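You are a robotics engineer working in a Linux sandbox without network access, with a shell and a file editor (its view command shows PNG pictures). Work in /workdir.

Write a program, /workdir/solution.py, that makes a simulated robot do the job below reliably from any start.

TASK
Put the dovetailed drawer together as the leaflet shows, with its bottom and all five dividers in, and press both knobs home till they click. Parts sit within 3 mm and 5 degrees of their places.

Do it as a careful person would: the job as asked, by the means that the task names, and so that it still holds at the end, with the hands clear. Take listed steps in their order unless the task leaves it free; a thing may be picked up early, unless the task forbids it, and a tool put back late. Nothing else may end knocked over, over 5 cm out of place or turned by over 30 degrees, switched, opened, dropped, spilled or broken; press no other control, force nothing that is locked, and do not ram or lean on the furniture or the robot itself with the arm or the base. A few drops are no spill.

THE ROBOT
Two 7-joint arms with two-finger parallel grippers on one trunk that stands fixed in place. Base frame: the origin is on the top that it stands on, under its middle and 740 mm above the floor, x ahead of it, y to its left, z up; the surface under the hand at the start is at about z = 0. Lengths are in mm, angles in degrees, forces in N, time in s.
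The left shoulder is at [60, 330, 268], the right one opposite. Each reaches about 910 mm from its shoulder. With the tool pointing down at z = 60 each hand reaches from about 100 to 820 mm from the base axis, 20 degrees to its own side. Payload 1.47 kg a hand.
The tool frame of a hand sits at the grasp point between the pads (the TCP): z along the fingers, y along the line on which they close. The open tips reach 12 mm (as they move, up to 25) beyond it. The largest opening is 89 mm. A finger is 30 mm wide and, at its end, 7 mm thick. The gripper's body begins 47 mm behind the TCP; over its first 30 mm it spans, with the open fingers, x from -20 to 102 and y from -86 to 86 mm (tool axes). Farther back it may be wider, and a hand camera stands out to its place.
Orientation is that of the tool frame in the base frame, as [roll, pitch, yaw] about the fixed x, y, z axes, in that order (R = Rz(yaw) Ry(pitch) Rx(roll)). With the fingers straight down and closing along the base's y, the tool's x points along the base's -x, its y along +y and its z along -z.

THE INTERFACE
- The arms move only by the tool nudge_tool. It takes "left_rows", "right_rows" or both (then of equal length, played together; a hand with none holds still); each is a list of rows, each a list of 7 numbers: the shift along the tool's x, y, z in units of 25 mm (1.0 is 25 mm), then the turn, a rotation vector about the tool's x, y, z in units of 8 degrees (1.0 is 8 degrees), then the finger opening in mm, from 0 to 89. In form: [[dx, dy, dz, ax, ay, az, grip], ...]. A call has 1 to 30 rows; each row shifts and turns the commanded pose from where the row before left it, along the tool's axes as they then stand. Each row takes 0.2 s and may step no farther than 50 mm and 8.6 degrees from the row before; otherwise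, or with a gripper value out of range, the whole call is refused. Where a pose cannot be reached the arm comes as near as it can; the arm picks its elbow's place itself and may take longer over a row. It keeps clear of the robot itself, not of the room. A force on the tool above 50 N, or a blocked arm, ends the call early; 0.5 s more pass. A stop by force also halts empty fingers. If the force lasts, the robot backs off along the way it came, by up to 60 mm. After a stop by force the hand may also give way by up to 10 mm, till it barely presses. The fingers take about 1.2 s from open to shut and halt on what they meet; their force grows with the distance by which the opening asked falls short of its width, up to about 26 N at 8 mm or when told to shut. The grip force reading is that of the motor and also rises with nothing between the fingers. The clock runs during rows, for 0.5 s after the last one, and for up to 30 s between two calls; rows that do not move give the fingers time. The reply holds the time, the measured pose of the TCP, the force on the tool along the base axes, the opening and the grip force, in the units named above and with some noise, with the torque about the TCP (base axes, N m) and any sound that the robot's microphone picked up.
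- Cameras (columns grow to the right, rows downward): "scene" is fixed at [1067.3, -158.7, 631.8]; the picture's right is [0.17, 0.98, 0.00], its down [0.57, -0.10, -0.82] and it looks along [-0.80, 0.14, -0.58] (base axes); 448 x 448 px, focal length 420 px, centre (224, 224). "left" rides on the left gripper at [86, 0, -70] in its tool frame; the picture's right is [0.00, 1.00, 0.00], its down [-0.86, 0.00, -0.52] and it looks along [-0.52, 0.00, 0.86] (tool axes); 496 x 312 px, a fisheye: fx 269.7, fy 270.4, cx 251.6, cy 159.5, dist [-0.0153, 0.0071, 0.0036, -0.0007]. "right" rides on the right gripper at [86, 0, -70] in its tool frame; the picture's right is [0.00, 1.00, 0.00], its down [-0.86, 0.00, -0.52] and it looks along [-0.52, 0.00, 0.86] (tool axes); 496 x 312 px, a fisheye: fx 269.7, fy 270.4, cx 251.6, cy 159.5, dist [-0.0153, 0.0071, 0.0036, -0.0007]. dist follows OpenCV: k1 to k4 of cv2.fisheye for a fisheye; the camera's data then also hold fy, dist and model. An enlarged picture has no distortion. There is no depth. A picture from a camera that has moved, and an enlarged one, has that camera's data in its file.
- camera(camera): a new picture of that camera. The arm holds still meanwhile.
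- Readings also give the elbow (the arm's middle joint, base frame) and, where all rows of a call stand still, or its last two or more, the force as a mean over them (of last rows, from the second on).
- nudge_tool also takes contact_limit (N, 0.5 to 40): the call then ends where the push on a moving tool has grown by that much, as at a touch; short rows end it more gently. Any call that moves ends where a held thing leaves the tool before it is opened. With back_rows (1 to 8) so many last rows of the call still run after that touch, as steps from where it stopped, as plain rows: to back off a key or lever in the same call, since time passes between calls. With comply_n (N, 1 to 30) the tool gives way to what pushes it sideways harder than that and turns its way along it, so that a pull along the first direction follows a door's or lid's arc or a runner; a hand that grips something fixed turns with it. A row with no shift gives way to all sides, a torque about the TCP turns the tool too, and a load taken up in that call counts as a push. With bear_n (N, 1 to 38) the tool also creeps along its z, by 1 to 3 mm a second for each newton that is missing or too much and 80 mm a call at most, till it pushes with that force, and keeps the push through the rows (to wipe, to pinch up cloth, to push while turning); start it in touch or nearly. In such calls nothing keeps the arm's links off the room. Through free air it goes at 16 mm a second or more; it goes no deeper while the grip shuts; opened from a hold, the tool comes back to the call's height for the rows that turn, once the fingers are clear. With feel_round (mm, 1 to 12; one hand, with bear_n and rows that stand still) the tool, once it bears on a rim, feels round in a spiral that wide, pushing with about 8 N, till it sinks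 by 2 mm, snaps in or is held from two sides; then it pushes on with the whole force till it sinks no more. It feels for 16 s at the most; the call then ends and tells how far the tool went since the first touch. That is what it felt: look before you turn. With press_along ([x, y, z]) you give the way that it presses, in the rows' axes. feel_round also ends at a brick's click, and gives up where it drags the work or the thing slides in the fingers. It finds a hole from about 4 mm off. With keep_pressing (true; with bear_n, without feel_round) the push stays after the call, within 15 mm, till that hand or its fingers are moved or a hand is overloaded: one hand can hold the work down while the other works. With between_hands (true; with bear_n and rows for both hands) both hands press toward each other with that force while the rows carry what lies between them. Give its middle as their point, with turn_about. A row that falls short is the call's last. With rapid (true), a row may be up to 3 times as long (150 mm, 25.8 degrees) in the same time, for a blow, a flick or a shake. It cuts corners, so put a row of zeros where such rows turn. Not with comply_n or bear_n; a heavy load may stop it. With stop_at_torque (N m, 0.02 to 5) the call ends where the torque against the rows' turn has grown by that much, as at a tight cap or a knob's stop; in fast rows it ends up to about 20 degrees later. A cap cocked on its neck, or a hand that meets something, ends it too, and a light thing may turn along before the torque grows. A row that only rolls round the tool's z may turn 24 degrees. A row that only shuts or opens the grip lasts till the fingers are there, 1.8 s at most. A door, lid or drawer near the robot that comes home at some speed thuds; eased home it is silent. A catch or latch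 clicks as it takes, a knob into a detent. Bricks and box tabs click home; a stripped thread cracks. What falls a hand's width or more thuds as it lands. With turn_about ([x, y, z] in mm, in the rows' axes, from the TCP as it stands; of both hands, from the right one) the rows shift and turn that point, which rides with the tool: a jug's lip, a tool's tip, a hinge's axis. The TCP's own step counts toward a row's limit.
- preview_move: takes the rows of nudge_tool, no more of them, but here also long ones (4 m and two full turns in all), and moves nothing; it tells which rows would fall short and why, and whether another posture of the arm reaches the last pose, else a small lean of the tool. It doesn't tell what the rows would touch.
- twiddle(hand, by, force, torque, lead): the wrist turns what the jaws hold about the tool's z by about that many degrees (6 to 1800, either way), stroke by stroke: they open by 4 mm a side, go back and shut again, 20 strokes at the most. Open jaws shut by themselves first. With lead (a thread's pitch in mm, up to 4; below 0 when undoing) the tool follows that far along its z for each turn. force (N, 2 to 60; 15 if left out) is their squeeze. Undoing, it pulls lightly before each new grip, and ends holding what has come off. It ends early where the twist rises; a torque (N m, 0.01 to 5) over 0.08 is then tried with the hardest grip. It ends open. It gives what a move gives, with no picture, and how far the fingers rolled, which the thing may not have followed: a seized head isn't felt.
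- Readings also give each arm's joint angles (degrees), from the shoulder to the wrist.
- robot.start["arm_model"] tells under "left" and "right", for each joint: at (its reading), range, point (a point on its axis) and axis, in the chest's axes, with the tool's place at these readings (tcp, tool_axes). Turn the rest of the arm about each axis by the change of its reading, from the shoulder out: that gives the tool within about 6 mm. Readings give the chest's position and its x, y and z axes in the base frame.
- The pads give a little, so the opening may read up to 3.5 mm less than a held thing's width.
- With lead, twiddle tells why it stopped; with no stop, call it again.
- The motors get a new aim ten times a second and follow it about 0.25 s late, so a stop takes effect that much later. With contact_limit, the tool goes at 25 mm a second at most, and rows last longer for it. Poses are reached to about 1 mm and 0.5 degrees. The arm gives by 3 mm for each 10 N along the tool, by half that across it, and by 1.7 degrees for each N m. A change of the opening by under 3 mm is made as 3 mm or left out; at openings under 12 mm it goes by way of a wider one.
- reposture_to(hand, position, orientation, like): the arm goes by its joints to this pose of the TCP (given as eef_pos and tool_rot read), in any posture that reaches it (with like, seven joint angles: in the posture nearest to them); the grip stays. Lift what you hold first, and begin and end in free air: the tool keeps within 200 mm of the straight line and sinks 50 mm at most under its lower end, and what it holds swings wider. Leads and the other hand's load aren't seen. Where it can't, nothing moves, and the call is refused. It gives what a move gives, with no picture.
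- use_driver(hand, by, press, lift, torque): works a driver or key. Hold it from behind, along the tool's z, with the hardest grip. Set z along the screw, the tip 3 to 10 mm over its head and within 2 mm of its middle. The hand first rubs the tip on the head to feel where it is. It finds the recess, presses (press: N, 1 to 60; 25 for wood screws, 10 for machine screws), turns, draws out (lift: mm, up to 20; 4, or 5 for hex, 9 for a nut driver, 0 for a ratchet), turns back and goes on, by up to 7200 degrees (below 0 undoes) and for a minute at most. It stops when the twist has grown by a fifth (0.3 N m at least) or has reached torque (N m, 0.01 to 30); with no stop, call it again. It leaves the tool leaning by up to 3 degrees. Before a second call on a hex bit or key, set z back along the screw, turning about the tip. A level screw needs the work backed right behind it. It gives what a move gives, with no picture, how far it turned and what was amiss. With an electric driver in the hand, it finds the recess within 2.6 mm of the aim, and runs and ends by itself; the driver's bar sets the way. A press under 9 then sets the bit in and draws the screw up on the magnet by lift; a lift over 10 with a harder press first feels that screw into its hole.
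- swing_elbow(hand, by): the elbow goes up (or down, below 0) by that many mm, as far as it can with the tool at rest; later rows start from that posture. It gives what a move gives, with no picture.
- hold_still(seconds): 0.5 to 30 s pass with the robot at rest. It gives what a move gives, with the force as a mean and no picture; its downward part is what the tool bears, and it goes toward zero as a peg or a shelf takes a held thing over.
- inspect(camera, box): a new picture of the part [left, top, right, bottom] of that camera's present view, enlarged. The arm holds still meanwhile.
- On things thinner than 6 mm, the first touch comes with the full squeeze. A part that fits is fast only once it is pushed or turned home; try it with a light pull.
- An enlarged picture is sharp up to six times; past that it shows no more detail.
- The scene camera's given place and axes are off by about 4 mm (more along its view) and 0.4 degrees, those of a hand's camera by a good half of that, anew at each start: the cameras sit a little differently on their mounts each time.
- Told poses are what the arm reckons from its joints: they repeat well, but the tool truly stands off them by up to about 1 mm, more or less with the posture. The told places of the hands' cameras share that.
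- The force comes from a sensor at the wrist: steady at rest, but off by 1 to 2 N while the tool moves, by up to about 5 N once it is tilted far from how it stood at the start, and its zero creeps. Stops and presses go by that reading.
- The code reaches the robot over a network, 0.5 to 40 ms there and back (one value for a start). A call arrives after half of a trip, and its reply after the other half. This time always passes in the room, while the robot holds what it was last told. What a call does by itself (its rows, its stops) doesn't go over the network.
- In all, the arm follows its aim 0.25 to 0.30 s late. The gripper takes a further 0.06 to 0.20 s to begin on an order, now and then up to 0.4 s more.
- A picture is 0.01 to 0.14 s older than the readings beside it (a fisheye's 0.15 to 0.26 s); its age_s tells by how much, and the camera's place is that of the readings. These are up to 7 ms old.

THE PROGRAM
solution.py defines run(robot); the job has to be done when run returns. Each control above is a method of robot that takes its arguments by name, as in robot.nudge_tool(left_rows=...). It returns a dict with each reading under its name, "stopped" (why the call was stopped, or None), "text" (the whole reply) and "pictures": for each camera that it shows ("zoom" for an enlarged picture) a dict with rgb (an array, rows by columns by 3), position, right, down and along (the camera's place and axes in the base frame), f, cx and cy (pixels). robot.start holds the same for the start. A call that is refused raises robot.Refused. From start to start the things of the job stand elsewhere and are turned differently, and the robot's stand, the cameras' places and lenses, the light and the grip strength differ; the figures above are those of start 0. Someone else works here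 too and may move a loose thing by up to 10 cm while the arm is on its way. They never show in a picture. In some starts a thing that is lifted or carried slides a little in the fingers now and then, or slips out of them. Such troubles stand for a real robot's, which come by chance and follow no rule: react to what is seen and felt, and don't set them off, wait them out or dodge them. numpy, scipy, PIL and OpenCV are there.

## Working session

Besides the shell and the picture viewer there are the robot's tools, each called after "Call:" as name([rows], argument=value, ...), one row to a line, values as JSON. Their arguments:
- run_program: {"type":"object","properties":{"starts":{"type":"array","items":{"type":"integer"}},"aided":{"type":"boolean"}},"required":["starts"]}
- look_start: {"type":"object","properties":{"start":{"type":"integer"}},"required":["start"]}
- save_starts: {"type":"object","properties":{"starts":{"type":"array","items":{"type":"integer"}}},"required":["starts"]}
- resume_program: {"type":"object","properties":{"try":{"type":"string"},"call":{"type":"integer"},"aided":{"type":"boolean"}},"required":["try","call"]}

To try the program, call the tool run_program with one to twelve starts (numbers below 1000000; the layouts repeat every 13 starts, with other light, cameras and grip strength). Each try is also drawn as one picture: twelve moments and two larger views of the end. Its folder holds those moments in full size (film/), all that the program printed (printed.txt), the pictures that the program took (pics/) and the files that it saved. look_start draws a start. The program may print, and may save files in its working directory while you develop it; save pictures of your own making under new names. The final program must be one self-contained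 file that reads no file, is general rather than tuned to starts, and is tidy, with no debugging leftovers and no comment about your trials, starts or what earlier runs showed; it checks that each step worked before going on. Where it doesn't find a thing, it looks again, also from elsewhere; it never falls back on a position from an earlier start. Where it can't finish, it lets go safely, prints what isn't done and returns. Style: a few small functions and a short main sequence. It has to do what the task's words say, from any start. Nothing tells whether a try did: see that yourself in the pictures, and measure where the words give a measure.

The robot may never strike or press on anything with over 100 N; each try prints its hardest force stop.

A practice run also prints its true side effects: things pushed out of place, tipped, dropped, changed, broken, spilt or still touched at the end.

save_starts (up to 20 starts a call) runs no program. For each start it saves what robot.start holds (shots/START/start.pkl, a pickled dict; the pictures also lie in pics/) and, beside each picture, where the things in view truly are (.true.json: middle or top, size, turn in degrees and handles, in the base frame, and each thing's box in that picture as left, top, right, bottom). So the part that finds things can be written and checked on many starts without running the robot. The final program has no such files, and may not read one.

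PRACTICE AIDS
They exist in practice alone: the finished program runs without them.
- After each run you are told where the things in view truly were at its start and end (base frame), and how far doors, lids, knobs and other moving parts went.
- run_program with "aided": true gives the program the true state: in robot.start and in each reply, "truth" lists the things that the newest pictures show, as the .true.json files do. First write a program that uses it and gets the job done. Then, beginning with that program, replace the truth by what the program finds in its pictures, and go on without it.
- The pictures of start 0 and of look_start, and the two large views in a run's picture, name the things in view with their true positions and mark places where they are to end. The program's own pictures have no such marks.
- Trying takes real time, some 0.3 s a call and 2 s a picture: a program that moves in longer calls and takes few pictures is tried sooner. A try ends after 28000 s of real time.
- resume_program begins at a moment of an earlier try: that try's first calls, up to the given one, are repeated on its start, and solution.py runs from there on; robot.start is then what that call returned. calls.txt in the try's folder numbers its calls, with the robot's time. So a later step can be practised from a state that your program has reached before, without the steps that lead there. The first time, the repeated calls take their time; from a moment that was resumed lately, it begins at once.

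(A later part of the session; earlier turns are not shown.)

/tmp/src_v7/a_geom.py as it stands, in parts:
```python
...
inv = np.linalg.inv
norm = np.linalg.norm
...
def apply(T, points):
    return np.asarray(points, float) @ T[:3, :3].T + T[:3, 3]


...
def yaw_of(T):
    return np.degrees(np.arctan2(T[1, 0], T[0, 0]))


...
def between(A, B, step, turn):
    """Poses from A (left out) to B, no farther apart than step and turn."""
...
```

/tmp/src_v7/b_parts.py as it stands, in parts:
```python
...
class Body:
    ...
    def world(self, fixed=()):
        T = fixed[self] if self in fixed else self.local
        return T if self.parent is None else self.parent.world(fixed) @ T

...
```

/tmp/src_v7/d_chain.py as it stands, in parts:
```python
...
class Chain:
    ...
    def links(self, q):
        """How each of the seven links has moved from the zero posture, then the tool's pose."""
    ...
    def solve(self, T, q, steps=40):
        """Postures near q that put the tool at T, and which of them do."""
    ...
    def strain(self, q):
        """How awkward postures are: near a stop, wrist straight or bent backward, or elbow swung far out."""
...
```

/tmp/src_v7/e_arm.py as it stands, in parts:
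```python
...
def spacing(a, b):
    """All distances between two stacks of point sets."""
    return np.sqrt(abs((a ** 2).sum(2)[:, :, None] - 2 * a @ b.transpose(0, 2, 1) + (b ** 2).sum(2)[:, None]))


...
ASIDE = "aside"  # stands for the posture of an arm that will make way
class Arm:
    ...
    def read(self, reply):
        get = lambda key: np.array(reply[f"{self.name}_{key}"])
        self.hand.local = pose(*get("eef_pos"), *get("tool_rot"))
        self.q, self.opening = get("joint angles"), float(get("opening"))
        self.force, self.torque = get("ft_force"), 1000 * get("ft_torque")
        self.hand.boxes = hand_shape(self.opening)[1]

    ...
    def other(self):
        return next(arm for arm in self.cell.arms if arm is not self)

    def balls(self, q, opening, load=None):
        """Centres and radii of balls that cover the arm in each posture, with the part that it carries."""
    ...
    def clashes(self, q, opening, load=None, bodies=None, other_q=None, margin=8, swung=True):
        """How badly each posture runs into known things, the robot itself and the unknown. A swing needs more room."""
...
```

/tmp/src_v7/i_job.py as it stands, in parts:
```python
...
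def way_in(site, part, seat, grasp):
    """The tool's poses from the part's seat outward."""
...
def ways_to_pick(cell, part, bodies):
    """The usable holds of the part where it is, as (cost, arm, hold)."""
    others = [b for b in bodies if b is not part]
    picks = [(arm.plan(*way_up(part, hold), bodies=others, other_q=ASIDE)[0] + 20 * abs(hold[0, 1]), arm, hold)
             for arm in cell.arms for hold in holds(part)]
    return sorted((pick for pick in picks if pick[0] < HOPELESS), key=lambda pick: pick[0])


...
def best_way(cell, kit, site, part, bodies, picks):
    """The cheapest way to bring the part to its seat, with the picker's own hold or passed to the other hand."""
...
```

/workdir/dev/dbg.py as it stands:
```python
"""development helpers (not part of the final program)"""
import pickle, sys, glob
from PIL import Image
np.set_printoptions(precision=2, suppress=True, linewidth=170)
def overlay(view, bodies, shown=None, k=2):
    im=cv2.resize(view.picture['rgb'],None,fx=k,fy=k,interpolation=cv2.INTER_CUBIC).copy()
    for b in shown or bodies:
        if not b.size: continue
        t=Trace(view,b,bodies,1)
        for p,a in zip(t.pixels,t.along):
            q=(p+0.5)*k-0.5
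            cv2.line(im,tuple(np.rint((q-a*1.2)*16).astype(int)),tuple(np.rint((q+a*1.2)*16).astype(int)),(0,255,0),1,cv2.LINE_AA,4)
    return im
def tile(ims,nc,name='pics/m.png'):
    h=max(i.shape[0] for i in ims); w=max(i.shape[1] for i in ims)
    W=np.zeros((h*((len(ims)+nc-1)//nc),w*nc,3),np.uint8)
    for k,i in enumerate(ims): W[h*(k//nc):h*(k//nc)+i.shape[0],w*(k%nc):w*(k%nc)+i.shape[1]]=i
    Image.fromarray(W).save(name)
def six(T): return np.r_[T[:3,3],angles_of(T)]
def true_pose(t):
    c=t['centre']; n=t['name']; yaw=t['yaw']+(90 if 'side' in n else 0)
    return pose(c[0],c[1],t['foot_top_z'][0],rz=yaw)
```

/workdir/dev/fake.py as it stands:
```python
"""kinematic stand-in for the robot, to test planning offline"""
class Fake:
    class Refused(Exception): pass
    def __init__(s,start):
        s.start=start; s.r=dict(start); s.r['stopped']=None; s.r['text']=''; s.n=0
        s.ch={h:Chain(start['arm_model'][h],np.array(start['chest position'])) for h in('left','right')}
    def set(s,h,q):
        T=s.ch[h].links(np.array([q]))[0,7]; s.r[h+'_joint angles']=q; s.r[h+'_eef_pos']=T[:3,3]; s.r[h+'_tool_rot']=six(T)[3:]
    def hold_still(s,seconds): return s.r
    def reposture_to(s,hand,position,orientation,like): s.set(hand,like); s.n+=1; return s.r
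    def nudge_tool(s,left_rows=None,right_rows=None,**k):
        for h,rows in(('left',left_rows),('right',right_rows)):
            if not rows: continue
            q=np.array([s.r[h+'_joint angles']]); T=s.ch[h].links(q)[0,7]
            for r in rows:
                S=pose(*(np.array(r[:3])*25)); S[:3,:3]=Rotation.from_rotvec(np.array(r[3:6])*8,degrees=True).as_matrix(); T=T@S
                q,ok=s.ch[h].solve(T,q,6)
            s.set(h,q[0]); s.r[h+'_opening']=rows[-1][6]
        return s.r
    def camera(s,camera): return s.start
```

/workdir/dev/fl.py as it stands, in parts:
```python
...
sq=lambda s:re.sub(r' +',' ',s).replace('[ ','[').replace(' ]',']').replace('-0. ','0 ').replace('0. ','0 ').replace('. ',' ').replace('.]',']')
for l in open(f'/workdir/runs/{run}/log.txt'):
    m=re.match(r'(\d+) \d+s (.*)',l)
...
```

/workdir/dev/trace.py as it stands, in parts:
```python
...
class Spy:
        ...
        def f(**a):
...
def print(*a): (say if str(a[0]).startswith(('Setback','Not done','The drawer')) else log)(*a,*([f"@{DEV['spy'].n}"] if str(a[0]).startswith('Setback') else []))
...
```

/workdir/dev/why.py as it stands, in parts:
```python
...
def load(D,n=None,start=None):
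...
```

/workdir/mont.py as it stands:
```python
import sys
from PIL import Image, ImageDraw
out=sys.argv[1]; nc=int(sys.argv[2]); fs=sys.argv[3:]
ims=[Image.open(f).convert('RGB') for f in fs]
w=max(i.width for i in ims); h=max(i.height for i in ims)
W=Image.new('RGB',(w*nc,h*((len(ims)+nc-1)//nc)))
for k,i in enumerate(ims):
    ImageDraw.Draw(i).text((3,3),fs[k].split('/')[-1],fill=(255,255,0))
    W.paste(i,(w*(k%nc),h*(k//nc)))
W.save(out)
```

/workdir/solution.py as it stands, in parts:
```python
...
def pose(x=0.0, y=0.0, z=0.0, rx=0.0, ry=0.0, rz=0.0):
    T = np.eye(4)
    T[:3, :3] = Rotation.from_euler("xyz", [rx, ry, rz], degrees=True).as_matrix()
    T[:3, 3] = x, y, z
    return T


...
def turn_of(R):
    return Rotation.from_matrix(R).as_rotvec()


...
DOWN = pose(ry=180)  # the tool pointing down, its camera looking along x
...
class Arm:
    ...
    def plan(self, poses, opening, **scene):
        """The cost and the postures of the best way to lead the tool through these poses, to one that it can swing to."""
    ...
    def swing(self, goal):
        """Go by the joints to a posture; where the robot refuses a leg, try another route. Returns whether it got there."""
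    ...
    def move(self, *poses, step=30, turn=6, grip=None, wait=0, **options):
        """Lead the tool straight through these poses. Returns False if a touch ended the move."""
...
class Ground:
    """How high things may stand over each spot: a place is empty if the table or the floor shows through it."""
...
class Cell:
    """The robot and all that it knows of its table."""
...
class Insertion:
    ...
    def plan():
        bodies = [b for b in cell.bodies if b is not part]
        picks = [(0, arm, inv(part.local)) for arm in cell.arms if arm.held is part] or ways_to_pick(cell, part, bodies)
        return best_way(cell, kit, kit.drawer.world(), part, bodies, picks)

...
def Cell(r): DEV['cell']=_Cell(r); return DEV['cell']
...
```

```bash
cd /workdir && grep -E "out of reach" runs/03[345]*/log.txt | sed -E 's/runs\///; s/\/log.txt//; s/ F \[.*\] o / o /; s/hand out of reach, approached as far as the arm can//' | cut -c1-260; python3 dev/fl.py 035_start70 1239 1251 q; python3 dev/fl.py 035_start71 1264 1264 q;  grep -E "^126[48] " runs/035_start71/log.txt | cut -c1-400
```

```text
033_start60:178 294s    nudge r n5 limNone pos [254.4 342.6 198.7] rot [180.   -0.2 -18.7] o 13.9 q [74 63  1 24 -1 93 93]   ['right : row 1 (row 1: the arm is stretched; short by 9.0 mm and 0.0 degrees)']
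035_start70:1142 1425s    nudge l n10 lim5 pos [ 165.9 -274.6   50.6] rot [ 179.7  -45.  -105.5] o 36.9 q [  80   31   -1  113  107   20 -127]   ["left : row 2 (row 2: the arm would meet the robot's body; short by 3.0 mm and 0.0 degrees)"]
035_start70:1246 1629s    nudge r n4 limNone pos [ 152.6 -258.1   67.1] rot [180.  -44.8 -80.4] o 36.9 q [ 140  -41  -74  165  -45   90 -165]   ["right : row 4 (row 4: the arm would meet the robot's body; short by 15.0 mm and 0.0 degrees)"]
035_start70:1250 1631s    nudge r n1 limNone pos [ 152.6 -258.3   66.8] rot [180.  -44.8 -80.4] o 36.9 q [ 140  -41  -74  165  -46   90 -165]   ["right : row 1 (row 1: the arm would meet the robot's body; short by 22.0 mm and 0.0 degrees)"]
035_start70:1365 1846s    nudge l n10 lim5 pos [ 166.5 -275.5   48.8] rot [-179.9  -45.  -105.6] o 36.9 q [  80   32   -1  113  108   20 -128]   ["left : row 3 (row 3: the arm would meet the robot's body; short by 3.0 mm and 0.0 degrees)"]
035_start70:1481 2061s    nudge l n10 lim5 pos [ 165.5 -275.3   48. ] rot [-179.9  -44.9 -105.8] o 36.9 q [  80   32   -1  113  108   20 -128]   ["left : row 3 (row 3: the arm would meet the robot's body; short by 3.0 mm and 0.0 degrees)"]
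035_start71:1268 1666s    nudge r n1 limNone pos [ 120.4 -424.2   55.5] rot [179.7 -45.1 177.8] o 36.7 q [-81 -22  62 168   2  65 153]   ["right : row 1 (row 1: the arm would meet the robot's body; short by 4.0 mm and 0.0 degrees)"]
035_start71:1375 1875s    nudge r n1 limNone pos [ 120.  -423.8   55.1] rot [-180.   -44.8  177.7] o 36.7 q [-80 -22  62 169   2  65 153]   ["right : row 1 (row 1: the arm would meet the robot's body; short by 5.0 mm and 0.0 degrees)"]
035_start71:1482 2076s    nudge r n1 limNone pos [ 120.2 -424.2   56. ] rot [-179.9  -45.2  177.5] o 36.7 q [-81 -22  63 168   2  65 153]   ["right : row 1 (row 1: the arm would meet the robot's body; short by 5.0 mm and 0.0 degrees)"]
035_start72:1162 1650s    nudge r n5 limNone pos [168.7 236.4 190.2] rot [179.9   0.   85.1] o 22.6 q [ 27  46  73  91 -45  77  21]   ['right : row 5 (row 5: the arm would meet the other arm; short by 4.0 mm and 0.0 degrees)']
035_start73:198 365s    nudge r n5 limNone pos [250.9 343.3 198.2] rot [-180.    -0.1  -18.5] o 14.1 q [74 62  1 26 -1 92 93]   ['right : row 1 (row 1: the arm is stretched; short by 14.0 mm and 0.0 degrees)']
035_start73:449 639s    nudge l n16 limNone pos [206.4  62.5 153. ] rot [128.1   0.1  45.3] o 5.1 q [ 36 -46  56 167 168  -4 -27]   ["left : row 8 (row 8: the arm would meet the robot's body; short by 0.0 mm and 0.0 degrees)"]
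035_start73:450 642s    nudge l n23 limNone pos [208.7  61.2 152.1] rot [128.1   0.1  45.3] o 5.1 q [ 35 -46  57 167 168  -4 -28]   ["left : row 11 (row 11: the arm would meet the robot's body; short by 0.0 mm and 0.0 degrees)"]
035_start73:458 653s    nudge l n16 limNone pos [211.2  58.  150. ] rot [128.2   0.1  45.2] o 5.1 q [ 33 -45  58 166 168  -3 -28]   ["left : row 6 (row 6: the arm would meet the robot's body; short by 0.0 mm and 0.0 degrees)"]
035_start73:459 656s    nudge l n23 limNone pos [212.6  56.5 148.6] rot [128.1   0.1  45.3] o 5.1 q [ 32 -45  59 166 168  -2 -28]   ["left : row 11 (row 11: the arm would meet the robot's body; short by 0.0 mm and 0.0 degrees)"]
035_start73:467 667s    nudge l n16 limNone pos [216.8  52.7 146.6] rot [128.2   0.1  45.2] o 5.1 q [ 30 -44  60 166 168  -1 -28]   ["left : row 6 (row 6: the arm would meet the robot's body; short by 0.0 mm and 0.0 degrees)"]
035_start73:468 670s    nudge l n23 limNone pos [217.8  50.8 144.8] rot [128.1   0.1  45.3] o 5.1 q [ 29 -44  61 166 168   0 -28]   ["left : row 11 (row 11: the arm would meet the robot's body; short by 0.0 mm and 0.0 degrees)"]
035_start73:610 870s    nudge l n16 limNone pos [207.6  59.9 150.9] rot [127.9   0.4  44.8] o 5.1 q [ 35 -46  57 167 168  -3 -28]   ["left : row 7 (row 7: the arm would meet the robot's body; short by 0.0 mm and 0.0 degrees)"]
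035_start73:611 873s    nudge l n23 limNone pos [209.8  58.  149.5] rot [127.9   0.3  44.8] o 5.1 q [ 34 -45  58 167 168  -2 -28]   ["left : row 11 (row 11: the arm would meet the robot's body; short by 0.0 mm and 0.0 degrees)"]
035_start73:619 887s    nudge l n16 limNone pos [213.3  54.2 146.8] rot [128.    0.4  44.8] o 5.1 q [ 32 -44  59 166 168  -1 -28]   ["left : row 6 (row 6: the arm would meet the robot's body; short by 0.0 mm and 0.0 degrees)"]
035_start73:620 889s    nudge l n23 limNone pos [215.   53.3 145.7] rot [127.9   0.4  44.8] o 5.1 q [ 31 -44  60 166 168   0 -28]   ["left : row 11 (row 11: the arm would meet the robot's body; short by 0.0 mm and 0.0 degrees)"]
035_start73:628 900s    nudge l n16 limNone pos [219.4  48.6 142.3] rot [128.1   0.4  44.8] o 5.1 q [ 28 -43  62 166 166   2 -26]   ["left : row 6 (row 6: the arm would meet the robot's body; short by 0.0 mm and 0.0 degrees)"]
035_start73:778 1101s    nudge l n16 limNone pos [215.3  54.1 144.1] rot [128.1   0.3  44.6] o 4.8 q [ 30 -44  62 167 164   0 -23]   ["left : row 8 (row 8: the arm would meet the robot's body; short by 0.0 mm and 0.0 degrees)"]
035_start73:786 1114s    nudge l n16 limNone pos [219.3  49.8 138.4] rot [128.1   0.3  44.6] o 4.8 q [ 28 -42  57 166 176   2 -40]   ["left : row 10 (row 10: the arm would meet the robot's body; short by 0.0 mm and 0.0 degrees)"]
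035_start73:913 1296s    nudge l n16 limNone pos [206.3  62.3 155.3] rot [127.5  -0.1  45.8] o 4.8 q [ 36 -47  56 167 171  -5 -31]   ["left : row 8 (row 8: the arm would meet the robot's body; short by 0.0 mm and 0.0 degrees)"]
035_start73:921 1308s    nudge l n16 limNone pos [209.4  58.6 152.1] rot [127.9  -0.1  45.7] o 4.8 q [ 34 -46  57 166 171  -4 -31]   ["left : row 8 (row 8: the arm would meet the robot's body; short by 0.0 mm and 0.0 degrees)"]
035_start73:929 1319s    nudge l n16 limNone pos [211.1  57.  149.9] rot [127.8  -0.1  45.7] o 4.8 q [ 32 -45  58 166 171  -3 -31]   ["left : row 8 (row 8: the arm would meet the robot's body; short by 0.0 mm and 0.0 degrees)"]
1239 LOCATE knob [160.1 -299.7] 0.94 ['k 0.94 120', 'k 0.93 119', 'k 0.93 119', 'k 0.93 119']
1239 >> set_knob knob
1239 >> relay knob
1239 >> pick right knob
1240 nudge r n1 pos [249.3 -282.7 156.8] rot [-179.8 -38.2 -169] F [0.7 -1 -1] o 36.9 q [81 -34 -65 144 -18 92 -154] 
1241 repos r n0 pos [254.3 -113.4 274.9] rot [171.3 -9 -129.8] F [0.8 -0.9 -1.1] o 36.9 q [104 -46 -46 134 -20 88 -158] 
1242 repos r n0 pos [143.2 -203.4 121.1] rot [-179.6 -45.1 -80.5] F [0.8 -0.9 -1] o 36.9 q [148 -40 -69 154 -35 98 -165] 
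1245 F83/2v kno .95[0.4 -0.6 1.3]-37.5/75
1246 nudge r n4 pos [152.6 -258.1 67.1] rot [180 -44.8 -80.4] F [1.2 -0.7 -1.2] o 36.9 q [140 -41 -74 165 -45 90 -165] ["right hand out of reach, approached as far as the arm
1249 F84/2v kno .96[0.5 -0.4 0.9]-37.5/75
1250 nudge r n1 pos [152.6 -258.3 66.8] rot [180 -44.8 -80.4] F [1.3 -0.7 -1.2] o 36.9 q [140 -41 -74 165 -46 90 -165] ["right hand out of reach, approached as far as the arm
1251 nudge r n18 lim5 pos [152.8 -259.3 65.7] rot [180 -44.8 -80.4] F [0.9 -1.3 -1] o 36.9 q [139 -41 -74 165 -46 90 -165] 
1251 Setback: the fingers meet something on their way to the knob @1251
1251 >> stand_clear
1264 nudge r n4 pos [121.3 -423.6 56.4] rot [179.7 -45.2 177.8] F [0 -0.3 0] o 36.7 q [-81 -22 62 168 2 65 153] 
1264 1664s    nudge r n4 limNone pos [ 121.3 -423.6   56.4] rot [179.7 -45.2 177.8] F [ 0.  -0.3  0. ] M [0.01, 0.07, 0.01] o 36.7 q [-81 -22  62 168   2  65 153]   
1268 1666s    nudge r n1 limNone pos [ 120.4 -424.2   55.5] rot [179.7 -45.1 177.8] F [0.  0.  0.5] M [-0.03, 0.02, 0.04] o 36.7 q [-81 -22  62 168   2  65 153]   ["right hand out of reach, approached as far as the arm can: row 1 (row 1: the arm would meet the robot's body; short by 4.0 mm and 0.0 degrees)"]
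```

```bash
cd /workdir && cat dev/load.py && cat > /tmp/a.py <<'E'
exec(open('/workdir/dev/why.py').read())
def own(a,q,opening,oq):
    q=np.array([q],float); centres, radii = a.balls(q, opening)
    link = np.r_[a.link, [7] * (len(radii) - len(a.link))]
    D=(spacing(centres[:, link > 3], centres[:, link < 2]) - radii[link < 2] - radii[link > 3, None])[0]
    i,j=np.unravel_index(D.argmin(),D.shape)
    theirs,sizes=a.other.balls(np.array([oq],float),0)
    E=(spacing(centres[:,link>1],theirs)-sizes-radii[link>1,None])[0]; k,l=np.unravel_index(E.argmin(),E.shape)
    M=a.chain.links(q)[0,7]
    hb=lambda idx:(idx, link[idx], (apply(inv(M),centres[0,idx]).round(),radii[idx]))
    print(a.name,q[0],'folded',D.min().round(),hb(np.nonzero(link>3)[0][i]),'vs',j,centres[0,j].round(),'| apart',E.min().round(),hb(np.nonzero(link>1)[0][k]),'vs',l,theirs[0,l].round(), '| pole',(norm(centres[0,link>1,:2],axis=1)-radii[link>1]).min().round())
home=(-70,-33,0,100,0,110,0)
for run,arm,q,o in (('035_start70',0,[80,31,-1,113,107,20,-127],37),('035_start70',1,[140,-41,-74,165,-46,90,-165],37),('035_start71',1,[-81,-22,62,168,2,65,153],37),('035_start73',0,[36,-46,56,167,168,-4,-27],5),('035_start73',0,[28,-43,62,166,166,2,-26],5)):
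    c,k=load('/workdir/runs/'+run); own(c.arms[arm],q,o,home)
a=c.arms[0]; print(a.chain.point, a.chain.range, a.tubes[:,3], a.link)
E
python3 /tmp/a.py
```

```text
import glob
for _f in sorted(glob.glob('/workdir/src/[a-z]_*.py'))+['/workdir/dev/dbg.py']:
    exec(compile(open(_f).read(),_f,'exec'))
left [  80.   31.   -1.  113.  107.   20. -127.] folded 219.0 (np.int64(18), np.int64(4), (array([  24.,  107., -313.]), np.float64(47.0))) vs 9 [ 81. 212. 468.] | apart 28.0 (np.int64(50), np.int64(7), (array([10., 22., 20.]), np.float64(4.0))) vs 0 [  60. -330.   54.] | pole 69.0
right [ 140.  -41.  -74.  165.  -46.   90. -165.] folded 29.0 (np.int64(51), np.int64(7), (array([10., 25.,  8.]), np.float64(7.0))) vs 0 [  60. -330.   54.] | apart 245.0 (np.int64(21), np.int64(5), (array([  -0.,    0., -257.]), np.float64(48.0))) vs 6 [108. 248. 360.] | pole 97.0
right [-81. -22.  62. 168.   2.  65. 153.] folded 23.0 (np.int64(51), np.int64(7), (array([10., 24.,  8.]), np.float64(7.0))) vs 0 [  60. -330.   54.] | apart 328.0 (np.int64(10), np.int64(2), (array([ 366.,  206., -321.]), np.float64(55.0))) vs 10 [ 39. 215. 542.] | pole 186.0
left [ 36. -46.  56. 167. 168.  -4. -27.] folded -9.0 (np.int64(21), np.int64(5), (array([   0.,    0., -257.]), np.float64(48.0))) vs 4 [ 17. 271. 268.] | apart 267.0 (np.int64(20), np.int64(5), (array([ -61.,   48., -247.]), np.float64(48.0))) vs 9 [  17. -211.  464.] | pole 92.0
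left [ 28. -43.  62. 166. 166.   2. -26.] folded -7.0 (np.int64(21), np.int64(5), (array([   0.,    0., -257.]), np.float64(48.0))) vs 4 [ 26. 266. 268.] | apart 263.0 (np.int64(20), np.int64(5), (array([ -62.,   47., -247.]), np.float64(48.0))) vs 9 [  17. -211.  464.] | pole 84.0
[[  60.  330.  268.]
 [  60.  330.  268.]
 [  60.  330.  561.]
 [ 113.  330.  561.]
 [  35.  330.  904.]
 [  35.  330.  904.]
 [ -41.  330. 1001.]] [[-175.  175.]
 [-116.  118.]
 [-175.  175.]
 [  -3.  181.]
 [-175.  175.]
 [ -95.  178.]
 [-175.  175.]] [56. 56. 56. 56. 54. 54. 54. 52. 52. 52. 55. 55. 53. 53. 50. 50. 50. 50. 47. 47. 48. 48. 48. 48.] [0 0 0 0 1 1 1 1 1 1 2 2 3 3 3 3 3 3 4 4 5 5 5 5]
```

```bash
cd /workdir && python3 mont.py pics/m.png 3 runs/035_start70/film/09* runs/035_start71/film/09* runs/035_start73/film/04*; python3 -c "
from PIL import Image; print(Image.open('/workdir/pics/m.png').size)"
```

```text
(1920, 400)
```

View /workdir/pics/m.png

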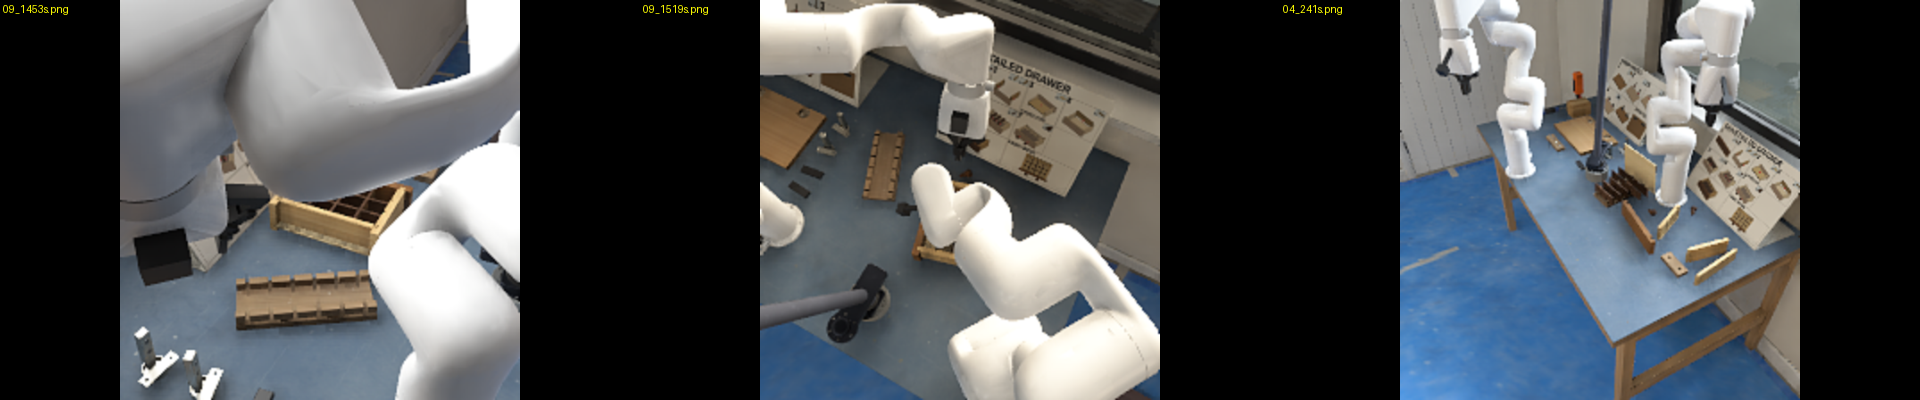

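```bash
cd /workdir && ls shots | tr '\n' ' '; echo; cat > /tmp/a.py <<'E'
import glob,json,pickle,numpy as np,re
rows=[]
for d in glob.glob('/workdir/runs/0[23]*_start*'):
    try: s=pickle.load(open(d+'/start.pkl','rb'))
    except Exception: continue
    n=int(d.split('start')[-1]); ks=[t for t in s.get('truth',[]) if t['name']=='walnut knob']
    rows.append((n%13,n,d[14:17],[(np.round(t['centre'][:2]).astype(int).tolist(),round(t['yaw']),int(min(np.hypot(t['centre'][0]-60,abs(t['centre'][1])-330),999))) for t in ks]))
seen=set()
for r in sorted(rows):
    if r[1] in seen: continue
    seen.add(r[1]); print(*r)
E
python3 /tmp/a.py
```

```text
0 1 10 11 12 2 3 4 5 6 7 8 9 
0 39 027 [([536, -174], -55, 500), ([261, -191], -16, 244)]
0 52 029 [([536, -174], -55, 500), ([261, -191], -16, 244)]
0 65 033 [([536, -174], -55, 500), ([261, -191], -16, 244)]
0 78 035 [([536, -174], -55, 500), ([261, -191], -16, 244)]
1 27 022 [([109, -159], -50, 177), ([302, -193], -59, 278)]
1 40 027 [([109, -159], -50, 177), ([302, -194], -59, 277)]
1 53 029 [([109, -159], -50, 177), ([302, -193], -59, 278)]
1 66 033 [([109, -159], -50, 177), ([302, -193], -59, 278)]
1 79 035 [([109, -159], -50, 177), ([302, -193], -59, 278)]
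2 28 023 [([104, -68], -131, 265), ([313, -175], -42, 296)]
2 41 027 [([104, -68], -131, 265), ([313, -175], -42, 296)]
2 54 029 [([104, -68], -131, 265), ([313, -175], -42, 296)]
2 67 033 [([104, -68], -131, 265), ([313, -175], -42, 296)]
2 80 035 [([104, -68], -131, 265), ([313, -175], -42, 296)]
3 29 023 [([464, -389], 160, 408), ([89, -166], -68, 166)]
3 42 027 [([464, -389], 160, 408), ([89, -166], -68, 166)]
3 55 029 [([464, -389], 160, 408), ([89, -166], -68, 166)]
3 68 033 [([464, -389], 160, 408), ([89, -166], -68, 166)]
3 81 035 [([464, -389], 160, 408), ([89, -166], -68, 166)]
4 43 027 [([420, -91], 104, 432), ([220, -136], -44, 251)]
4 56 029 [([420, -91], 104, 432), ([220, -136], -44, 251)]
4 69 034 [([420, -91], 104, 432), ([220, -136], -44, 251)]
5 44 027 [([462, -427], -131, 413), ([157, -290], 137, 104)]
5 57 033 [([462, -427], -132, 413), ([157, -290], 137, 104)]
5 70 035 [([462, -427], -131, 413), ([157, -290], 137, 104)]
6 45 029 [([430, -52], 93, 462), ([100, -423], -39, 101)]
6 58 033 [([430, -52], 93, 462), ([100, -423], -39, 101)]
6 71 035 [([430, -52], 93, 462), ([100, -423], -39, 101)]
7 46 029 [([37, -220], -127, 112), ([270, -172], -58, 262)]
7 59 033 [([37, -220], -127, 112), ([270, -172], -58, 262)]
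7 72 035 [([37, -220], -127, 112), ([270, -172], -58, 262)]
8 34 021 [([175, 271], -129, 129), ([127, 424], 33, 115)]
8 47 029 [([175, 271], -129, 129), ([127, 424], 33, 115)]
8 60 033 [([175, 271], -129, 129), ([127, 424], 33, 115)]
8 73 035 [([175, 271], -129, 129), ([127, 424], 33, 115)]
9 48 029 [([275, 30], -97, 369), ([365, 60], -161, 407)]
9 61 033 [([275, 30], -97, 369), ([365, 60], -161, 407)]
9 74 035 [([275, 30], -97, 369), ([365, 60], -161, 407)]
10 49 029 [([371, -163], 0, 353), ([452, -190], -121, 416)]
10 62 033 [([371, -163], 0, 353), ([452, -189], -121, 416)]
10 75 035 [([371, -163], 0, 353), ([452, -189], -121, 416)]
11 50 029 [([93, -186], -166, 147), ([120, -95], -164, 242)]
11 63 033 [([93, -186], -166, 147), ([120, -95], -164, 242)]
11 76 035 [([93, -186], -166, 147), ([120, -95], -164, 242)]
12 51 029 [([202, 89], 85, 279), ([414, -384], 82, 358)]
12 64 033 [([202, 89], 85, 279), ([414, -384], 82, 358)]
12 77 035 [([202, 89], 85, 279), ([414, -384], 82, 358)]
```

```bash
cd /workdir && for r in 033_start57 033_start58 033_start59 033_start60 035_start72; do echo "== $r"; grep -E ">> (set_knob|relay|press_again|pick .* knob)|Setback|KNOB|LEFT knob|lim5.* o (3[5-9])" runs/$r/log.txt | sed -n '/set_knob\|relay/,$p' | sed -E 's/ F \[.*\] o / o /' | cut -c1-150 | head -14; done
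```

```text
== 033_start57
== 033_start58
== 033_start59
== 033_start60
== 035_start72
1265 1753s >> set_knob knob
1265 1753s >> pick left knob
1279 1772s    nudge l n10 lim5 pos [ 273.3 -157.3   27.4] rot [179.9  -0.1  84.8] o 36.7 q [ 66  29   0 114   0  37 151]   
1321 1824s LEFT knob [1.4 1.4] 0.2
1325 1834s KNOB 24 True [-9.4 -0.2  0.8]
1328 1839s >> set_knob knob
1328 1839s >> relay knob
1328 1839s >> pick left knob
1343 1862s    nudge l n11 lim5 pos [  39.9 -202.8   30.7] rot [ 179.8  -44.8 -114.4] o 36.7 q [ 72  35   4 136 -45 -37   7]   
1363 1890s >> pick left knob
1379 1909s    nudge l n10 lim5 pos [498.7 124.   27. ] rot [-180.     0.1   92.7] o 37.1 q [ 27  22  -2 125   2  33 117]   
1418 1954s LEFT knob [1.2 1.2] 0.9
1422 1964s KNOB 24 True [-8.4  0.1  0.3]
```

```bash
cd /workdir && cat build.py && cat > dev/exp_base.py <<'E'
def run(robot):
    import pickle
    cell=Cell(robot); Ground.risk=lambda s,c,r:np.zeros(len(c)); out=[]
    for a in cell.arms: a.move(grip=37,wait=1)
    for a in cell.arms: a.home=np.array((-20,-20,0,35,0,35,0.)) if a.name=='left' else np.array((0,-20,0,35,0,35,0.))
    base=cell.arms[1].chain.point[0]*(1,1,0)
    for arm in cell.arms[::-1]:
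        arm.other.swing(arm.other.home)
        for az in ((-70,0,60) if arm.name=='right' else (30,90)):
            for lean in (0,20,40):
                for yaw in (0,45,90,180,270):
                    F=pose(*base,rz=az); P=lambda r,z=0:F@pose(r,0,4+z+15*np.sin(np.radians(lean)),ry=lean,)@pose(z=24.3,rz=yaw)@DOWN
                    cost,path=arm.plan([P(150),P(220),P(220,170)],37,bodies=[])
                    if cost>60: continue
                    try:
                        if not arm.swing(path[-1]): continue
                    except Trouble as t: print(t); continue
                    poses=[arm.aim,P(220),P(170)]+[P(r) for r in range(165,60,-4)]
                    rows=[[*(S[:3,3]/25).tolist(),*(np.degrees(turn_of(S[:3,:3]))/8).tolist(),37] for S in (inv(A)@B for A,B in zip(poses,poses[1:]))]
                    r=robot.preview_move(**{arm.name+'_rows':rows})
                    out.append((arm.name,az,lean,yaw,arm.q,arm.other.q,poses,r['text']))
                    if len(out)<3: print(r['text'][:700])
    pickle.dump(out,open('out.pkl','wb')); pickle.dump(robot.start,open('start.pkl','wb'))
E
python3 build.py && cat dev/exp_base.py >> solution.py
```

```text
"""build.py [harness | run:call]: concatenates src/*.py (and dev harnesses) into solution.py"""
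import glob,sys
s=''.join(open(f).read() for f in sorted(glob.glob('/workdir/src/[a-z]_*.py')))
for h in sys.argv[1:]: s+='\n'+(f'RESUME={h.split(":")[0]!r},{h.split(":")[1]}' if ':' in h else open(f'/workdir/dev/{h}.py').read())
open('/workdir/solution.py','w').write(s.rstrip()+'\n')
```

Call:
run_program(starts=[74], aided=true)

```text
start 74: the program ran to its end; ended at 233 s after 173 calls; force stops 0; side effects: none; picture: runs/036_start74/film.png
truly, at the start (base frame, mm): oak drawer front middle [179.0, -53.0, 31.0], turned -67.0 degrees; left drawer side middle [314.0, -213.0, 31.0], turned -78.0 degrees; right drawer side middle [368.0, -271.0, 31.0], turned -85.0 degrees; drawer back middle [330.0, -378.0, 25.0], turned 6.0 degrees; plywood drawer bottom middle [426.0, 214.0, 84.0], turned -80.0 degrees; long divider middle [358.0, 202.0, 32.0], turned -80.0 degrees; long divider middle [393.0, 208.0, 32.0], turned -80.0 degrees; short divider middle [252.0, 183.0, 32.0], turned -80.0 degrees; short divider middle [287.0, 189.0, 32.0], turned -80.0 degrees; short divider middle [322.0, 196.0, 32.0], turned -80.0 degrees; walnut knob middle [275.0, 30.0, 10.0], turned -97.0 degrees; walnut knob middle [365.0, 60.0, 10.0], turned -161.0 degrees; dovetailed drawer leaflet middle [581.0, -94.0, 133.0], turned -88.0 degrees; divider rack middle [340.0, 199.0, 13.0], turned -80.0 degrees; knob block middle [185.0, -270.0, 8.0], turned -90.0 degrees; cup hinge middle [395.0, 397.0, 38.0], turned -99.0 degrees
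truly, at the end (base frame, mm): oak drawer front middle [179.0, -53.0, 31.0], turned -67.0 degrees; left drawer side middle [314.0, -213.0, 31.0], turned -78.0 degrees; right drawer side middle [368.0, -271.0, 31.0], turned -85.0 degrees; drawer back middle [330.0, -378.0, 25.0], turned 6.0 degrees; plywood drawer bottom middle [426.0, 214.0, 84.0], turned -80.0 degrees; long divider middle [358.0, 202.0, 32.0], turned -80.0 degrees; long divider middle [393.0, 208.0, 32.0], turned -80.0 degrees; short divider middle [252.0, 183.0, 32.0], turned -80.0 degrees; short divider middle [287.0, 189.0, 32.0], turned -80.0 degrees; short divider middle [322.0, 196.0, 32.0], turned -80.0 degrees; walnut knob middle [275.0, 30.0, 10.0], turned -97.0 degrees; walnut knob middle [366.0, 57.0, 10.0], turned -113.0 degrees; knob block middle [185.0, -270.0, 8.0], turned -90.0 degrees; divider rack middle [340.0, 199.0, 13.0], turned -80.0 degrees; dovetailed drawer leaflet middle [570.0, -100.0, 133.0], turned -98.0 degrees
right hand would fall short: row 12, 13, 14, 15, 16, 17, 18, 19, 20, 21, 22, 23, 24, 25, 26, 27, 28, 29 (row 12: the arm would meet the robot's body; short by 5.0 mm and 0.0 degrees; no clear posture reaches the last pose from here)
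right hand would fall short: row 22, 23, 24, 25, 26, 27, 28, 29 (row 22: the arm would meet the robot's body; short by 6.0 mm and 0.0 degrees; no clear posture reaches the last pose from here)
```

```bash
cd /workdir && cat > /tmp/a.py <<'E'
exec(open('/workdir/dev/why.py').read())
import re
D='/workdir/runs/036_start74'; out=pickle.load(open(D+'/out.pkl','rb')); c=Cell(Fake(pickle.load(open(D+'/start.pkl','rb'))))
base=c.arms[1].chain.point[0]*(1,1,0)
for name,az,lean,yaw,q,oq,poses,text in out:
    m=re.search(r'\(row (\d+): ([^;]*); short by (\S+) mm',text)
    if not m: print(name,az,lean,yaw,text[:80]); continue
    k=int(m[1]); T=poses[k]; d=(poses[k-1][:3,3]-T[:3,3]); T=pose(*d/norm(d)*float(m[3]))@T
    a=c.arms[name=='right']; qq=q[None]
    for P in between(poses[0],poses[1],40,10)+between(poses[1],T,20,10): qq,ok=a.chain.solve(P,qq,8)
    C,R=a.balls(qq,37); C=C[0]; link=np.r_[a.link,[7]*(len(R)-len(a.link))]
    r=norm(C[:,:2]-base[:2],axis=1)-R; r[link<4]=999; r[C[:,2]>330]=999
    fing=(link==7)&(R<8); 
    i=np.argmin(np.where(fing,r,999)); j=np.argmin(np.where((link==7)&~fing,r,999)); l=np.argmin(np.where(link<7,r,999))
    tipr=norm(apply(T,(0,0,24.3))[:2]-base[:2])
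    print(f'{name[0]} az{az} lean{lean} yaw{yaw} tip r {tipr:.0f} | finger {r[i]:.0f}@z{C[i,2]:.0f} body {r[j]:.0f}@z{C[j,2]:.0f}(R{R[j]:.0f}) arm {r[l]:.0f}@z{C[l,2]:.0f}',m[2][14:] , k)
E
python3 /tmp/a.py
```

```text
r az-70 lean20 yaw0 tip r 134 | finger 124@z16 body 61@z127(R24) arm 121@z287 meet the robot's body 12
r az-70 lean20 yaw45 tip r 95 | finger 96@z44 body 83@z130(R24) arm 81@z305 meet the robot's body 22
r az-70 lean20 yaw90 tip r 110 | finger 87@z33 body 67@z98(R12) arm 84@z291 meet the robot's body 18
r az-70 lean20 yaw180 tip r 86 | finger 83@z18 body 61@z156(R24) arm 73@z291 meet the robot's body 24
r az-70 lean20 yaw270 tip r 110 | finger 85@z33 body 66@z97(R12) arm 92@z288 meet the robot's body 18
r az-70 lean40 yaw0 tip r 86 | finger 80@z23 body 57@z141(R24) arm 150@z147 meet the robot's body 24
r az-70 lean40 yaw45 tip r 95 | finger 77@z31 body 96@z63(R14) arm 159@z147 meet the robot's body 22
r az-70 lean40 yaw90 tip r 93 | finger 75@z31 body 81@z108(R12) arm 157@z147 meet the robot's body 22
r az-70 lean40 yaw180 tip r 77 | finger 71@z23 body 97@z49(R14) arm 141@z147 meet the robot's body 26
r az-70 lean40 yaw270 tip r 93 | finger 75@z31 body 81@z108(R12) arm 157@z147 meet the robot's body 22
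r az0 lean20 yaw0 tip r 138 | finger 128@z16 body 65@z127(R24) arm 118@z288 meet the robot's body 11
r az0 lean20 yaw45 tip r 109 | finger 86@z33 body 80@z119(R24) arm 84@z293 meet the robot's body 18
r az0 lean20 yaw90 tip r 120 | finger 95@z33 body 76@z97(R12) arm 93@z290 meet the robot's body 16
r az0 lean20 yaw180 tip r 90 | finger 83@z17 body 62@z155(R24) arm 73@z289 meet the robot's body 23
r az0 lean20 yaw270 tip r 120 | finger 95@z33 body 76@z97(R12) arm 101@z288 meet the robot's body 16
r az0 lean40 yaw0 tip r 90 | finger 84@z23 body 61@z141(R24) arm 154@z147 meet the robot's body 23
r az0 lean40 yaw45 tip r 106 | finger 88@z31 body 107@z63(R14) arm 170@z147 meet the robot's body 19
r az0 lean40 yaw90 tip r 105 | finger 87@z31 body 93@z108(R12) arm 169@z147 meet the robot's body 19
r az0 lean40 yaw180 tip r 86 | finger 80@z23 body 106@z49(R14) arm 150@z147 meet the robot's body 24
r az0 lean40 yaw270 tip r 105 | finger 87@z31 body 93@z108(R12) arm 169@z147 meet the robot's body 19
r az60 lean20 yaw0 tip r 130 | finger 120@z16 body 57@z127(R24) arm 110@z289 meet the robot's body 13
r az60 lean20 yaw45 tip r 95 | finger 95@z44 body 83@z129(R24) arm 80@z305 meet the robot's body 22
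r az60 lean20 yaw90 tip r 111 | finger 86@z33 body 67@z97(R12) arm 85@z290  end (1 is at the shoulder) 18
r az60 lean20 yaw180 tip r 84 | finger 85@z21 body 64@z158(R24) arm 73@z293 meet the robot's body 25
r az60 lean20 yaw270 tip r 111 | finger 86@z33 body 67@z97(R12) arm 95@z288 meet the robot's body 18
r az60 lean40 yaw0 tip r 82 | finger 76@z23 body 53@z141(R24) arm 146@z147 meet the robot's body 25
r az60 lean40 yaw45 tip r 94 | finger 76@z31 body 95@z63(R14) arm 158@z147 meet the robot's body 22
r az60 lean40 yaw90 tip r 96 | finger 78@z31 body 84@z108(R12) arm 160@z147 meet the robot's body 22
r az60 lean40 yaw180 tip r 80 | finger 74@z23 body 100@z49(R14) arm 144@z147 meet the robot's body 25
r az60 lean40 yaw270 tip r 96 | finger 78@z31 body 84@z108(R12) arm 160@z147 meet the robot's body 22
l az30 lean0 yaw45 tip r 128 | finger 97@z20 body 67@z98(R24) arm 80@z178 meet the robot's body 14
l az30 lean0 yaw90 tip r 150 | finger 119@z20 body 78@z76(R12) arm 102@z178 meet the robot's body 8
l az30 lean0 yaw180 tip r 125 | finger 111@z20 body 46@z138(R24) arm 77@z178 meet the other arm 14
l az30 lean0 yaw270 tip r 151 | finger 120@z20 body 79@z76(R12) arm 103@z178 meet the robot's body 8
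l az30 lean20 yaw0 tip r 135 | finger 125@z16 body 62@z127(R24) arm 147@z173 meet the robot's body 12
l az30 lean20 yaw45 tip r 103 | finger 79@z33 body 75@z119(R24) arm 115@z173 meet the robot's body 20
l az30 lean20 yaw90 tip r 118 | finger 93@z33 body 74@z97(R12) arm 130@z173 meet the robot's body 16
l az30 lean20 yaw180 tip r 90 | finger 81@z16 body 60@z154(R24) arm 102@z173 meet the robot's body 23
l az30 lean20 yaw270 tip r 118 | finger 93@z33 body 74@z97(R12) arm 130@z173 meet the robot's body 16
l az30 lean40 yaw0 tip r 87 | finger 81@z23 body 58@z141(R24) arm 151@z147 meet the robot's body 24
l az30 lean40 yaw45 tip r 102 | finger 84@z31 body 103@z63(R14) arm 166@z147 meet the robot's body 20
l az30 lean40 yaw90 tip r 103 | finger 85@z31 body 91@z108(R12) arm 167@z147 meet the robot's body 20
l az30 lean40 yaw180 tip r 86 | finger 80@z23 body 106@z49(R14) arm 150@z147 meet the robot's body 24
l az30 lean40 yaw270 tip r 103 | finger 85@z31 body 91@z108(R12) arm 167@z147 meet the robot's body 20
l az90 lean20 yaw0 tip r 131 | finger 121@z16 body 58@z127(R24) arm 143@z173 meet the robot's body 13
l az90 lean20 yaw45 tip r 94 | finger 70@z33 body 68@z119(R24) arm 106@z173 meet the other arm 22
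l az90 lean20 yaw90 tip r 106 | finger 81@z33 body 62@z97(R12) arm 118@z173 meet the robot's body 19
l az90 lean20 yaw180 tip r 90 | finger 81@z16 body 60@z154(R24) arm 102@z173 meet the other arm 23
l az90 lean20 yaw270 tip r 106 | finger 81@z33 body 62@z97(R12) arm 118@z173 meet the robot's body 19
l az90 lean40 yaw0 tip r 220 | finger 318@z44 body 315@z81(R12) arm 368@z159 meet the robot's body 1
l az90 lean40 yaw180 tip r 220 | finger 211@z41 body 236@z66(R14) arm 284@z164 meet the robot's body 1
l az90 lean40 yaw270 tip r 220 | finger 202@z40 body 208@z117(R12) arm 284@z157 meet the robot's body 1
```

```bash
cd /workdir && cat > /tmp/a.py <<'E'
exec(open('/workdir/dev/why.py').read())
for s in range(70,82):
    D=f'/workdir/runs/035_start{s}'; n=min(int(f.split('_')[-1][:-4]) for f in glob.glob(D+'/state_*.pkl'))
    c,k=load(D,n)
    for kn in k.knobs:
        W=kn.world(); b=np.array([60,330*np.sign(W[1,3])]); d=W[:2,3]-b
        if norm(d)<190: print(s,s%13,W[:2,3],'r',norm(d).round(),'az',np.degrees(np.arctan2(d[1],d[0])).round(),'axis rel radial',((yaw_of(W)-np.degrees(np.arctan2(d[1],d[0]))+180)%360-180).round())
E
python3 /tmp/a.py
```

```text
70 5 [ 160. -301.] r 105.0 az 16.0 axis rel radial 83.0
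71 6 [  90. -422.] r 97.0 az -72.0 axis rel radial 69.0
72 7 [  36. -210.] r 123.0 az 101.0 axis rel radial 170.0
73 8 [183. 279.] r 133.0 az -23.0 axis rel radial -106.0
73 8 [117. 426.] r 111.0 az 59.0 axis rel radial -64.0
76 11 [ 103. -189.] r 148.0 az 73.0 axis rel radial 84.0
79 1 [  98. -157.] r 177.0 az 78.0 axis rel radial -90.0
81 3 [  91. -157.] r 176.0 az 80.0 axis rel radial 175.0
```

```bash
cd /workdir && grep -E ">> slide_in_bottom" runs/035_start73/log.txt; python3 dev/fl.py 035_start73 352 450 q | grep -E "repos l|nudge l n[1-9][0-9]|>>" | sed -E 's/ F \[[^]]*\]//' | cut -c1-150; ls runs/035_start73/state*; cat > /tmp/a.py <<'E'
exec(open('/workdir/dev/why.py').read())
D='/workdir/runs/035_start73'; n=int(sys.argv[1])
c,k=load(D,n); p=k.bottom; bodies=[b for b in c.bodies if b is not p]; site=k.drawer.world(); print('site',site[:2,3],yaw_of(site))
picks_=ways_to_pick(c,p,bodies); print([(round(x[0]),x[1].name) for x in picks_])
w=best_way(c,k,site,p,bodies,picks_); print(w.cost,w.picker.name,w.arm.name)
cost,path=w.arm.plan(way_in(site,p,w.seat,w.grasp),11,bodies=bodies,other_q=ASIDE); print(cost); print(np.c_[path,w.arm.chain.strain(path),w.arm.clashes(path,11,bodies=bodies,other_q=ASIDE,swung=False).T])
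E
python3 /tmp/a.py $(grep -E ">> slide_in_bottom" runs/035_start73/log.txt | head -1 | cut -d' ' -f1)
```

```text
318 484s >> slide_in_bottom bottom
483 710s >> slide_in_bottom bottom
643 938s >> slide_in_bottom bottom
801 1156s >> slide_in_bottom bottom
371 nudge l n13 lim7 pos [161.1 111.6 208.6] rot [127.9 0.4 45] o 4.8 q [73 -56 39 170 156 -31 -11] 
441 nudge l n30 lim5 pos [192.4 75.8 167.4] rot [128.2 0 45.3] o 5.1 q [47 -48 54 169 160 -11 -15] 
442 nudge l n30 lim5 pos [205.2 63.3 153.7] rot [128.2 0 45.3] o 5.1 q [37 -46 56 167 168 -5 -28] 
449 nudge l n16 pos [206.4 62.5 153] rot [128.1 0.1 45.3] o 5.1 q [36 -46 56 167 168 -4 -27] ["left hand out of reach, approached as far as the arm ca
450 nudge l n23 pos [208.7 61.2 152.1] rot [128.1 0.1 45.3] o 5.1 q [35 -46 57 167 168 -4 -28] ["left hand out of reach, approached as far as the arm 
runs/035_start73/state_140.pkl
runs/035_start73/state_174.pkl
runs/035_start73/state_250.pkl
runs/035_start73/state_318.pkl
runs/035_start73/state_483.pkl
runs/035_start73/state_643.pkl
runs/035_start73/state_801.pkl
site [306. -66.] 45.014111330068786
[(2, 'left'), (96, 'left')]
7.837751754161826 left left
5.727927543534716
[[  4. -39.  79. 160. 163.  11. -24.   4.   0.   0.   0.]
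 [ 23. -41.  66. 164. 160.   2. -20.   5.   0.   0.   0.]
 [ 41. -44.  53. 166. 156.  -8. -16.   6.   0.   0.   0.]
 [ 58. -48.  42. 167. 155. -20. -15.   6.   0.   0.   0.]
 [ 71. -53.  35. 167. 156. -32. -17.   6.   0.   0.   0.]
 [ 71. -52.  29. 163. 153. -35. -20.   5.   0.   0.   0.]
 [ 72. -51.  24. 159. 151. -37. -23.   5.   0.   0.   0.]]
```

```bash
cd /workdir && ls runs/035_start72 | grep -v state_; cat runs/035_start72/printed.txt | cut -c1-200 | tail -5; cat dev/co.py | head -30; grep -h "LEFT bottom" runs/03[45]*/log.txt | cut -d' ' -f3-
```

```text
calls.txt
film
film.png
fits.pkl
ground_141.pkl
ground_363.pkl
log.txt
pics
printed.txt
solution.py
start.pkl
views.pkl
Setback: the right arm finds no way back. @144
The drawer is together, and both knobs are home.
calls 1430 t 1978.7
"""co.py run...: each lead-in in one line; with -v from to: the steps"""
import sys,re,numpy as np
np.set_printoptions(precision=1,suppress=True,linewidth=200)
if sys.argv[1]=='-v':
    for l in open(f'/workdir/runs/{sys.argv[2]}/log.txt'):
        m=re.match(r'(\d+) \d+s CORNER \[(.*?)\] \[(.*?)\]',l)
        if m and int(sys.argv[3])<=int(m[1])<=int(sys.argv[4]): print(m[1],*m[2].split(),'|',*m[3].split())
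    sys.exit()
for run in sys.argv[1:]:
    out=[]; cur=None
    for l in open(f'/workdir/runs/{run}/log.txt'):
        m=re.match(r'(\d+) \d+s (.*)',l)
        if not m: continue
        n,t=int(m[1]),m[2]
        if t.startswith(('>> drop_in','>> slide_in')): name=t.split(' ',2)[2][:4]; out.append('|')
        if t.startswith('CORNER'):
            s=np.array(re.findall(r'\[(.*?)\]',t)[0].split(),float)
            if cur is None or n>cur[2]+1: cur=[name,n,n,s]; out.append(cur)
            cur[2],cur[3]=n,s
        if t.startswith('LEFT') and cur: out.append('L'+t.split('[')[1].split()[0]); 
    print(run,' '.join(o if isinstance(o,str) else f'{o[0]}@{o[1]}+{o[2]-o[1]+1}({o[3][0]:.1f},{o[3][1]:.1f},{o[3][4]:.1f})' for o in out))
LEFT bottom [40.8 35.6] 12.7
LEFT bottom [24.3 19.6] 13.5
LEFT bottom [20.1 17. ] 11.7
LEFT bottom [4.4 2.7] 4.3
LEFT bottom [5.  3.5] 1.9
LEFT bottom [-1.1  1.8] 1.2
LEFT bottom [2.2 3.1] 1.6
LEFT bottom [71.8 71.7] 3.9
LEFT bottom [65.2 64.3] 3.8
LEFT bottom [57.2 55.9] 3.1
LEFT bottom [70.6 71.3] 3.3
LEFT bottom [62.1 61.7] 2.9
LEFT bottom [52.6 53.9] 2.8
LEFT bottom [114.4 115.6] 4.5
LEFT bottom [60.3 64. ] 6.6
LEFT bottom [53.4 57.2] 5.9
LEFT bottom [76.4 78.8] 8.9
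LEFT bottom [74.  72.2] 4.9
LEFT bottom [69.7 69.4] 8.1
LEFT bottom [-0.9  1. ] 1.2
LEFT bottom [1.3 2.2] 0.6
LEFT bottom [0.3 2.6] 2.7
LEFT bottom [2.3 1.7] 1.8
LEFT bottom [4.  4.2] 1.7
LEFT bottom [-0.1 -0.2] 1.6
LEFT bottom [9.2 7.1] 3.3
LEFT bottom [1.9 2.9] 3.6
LEFT bottom [0.7 0.9] 2.8
```

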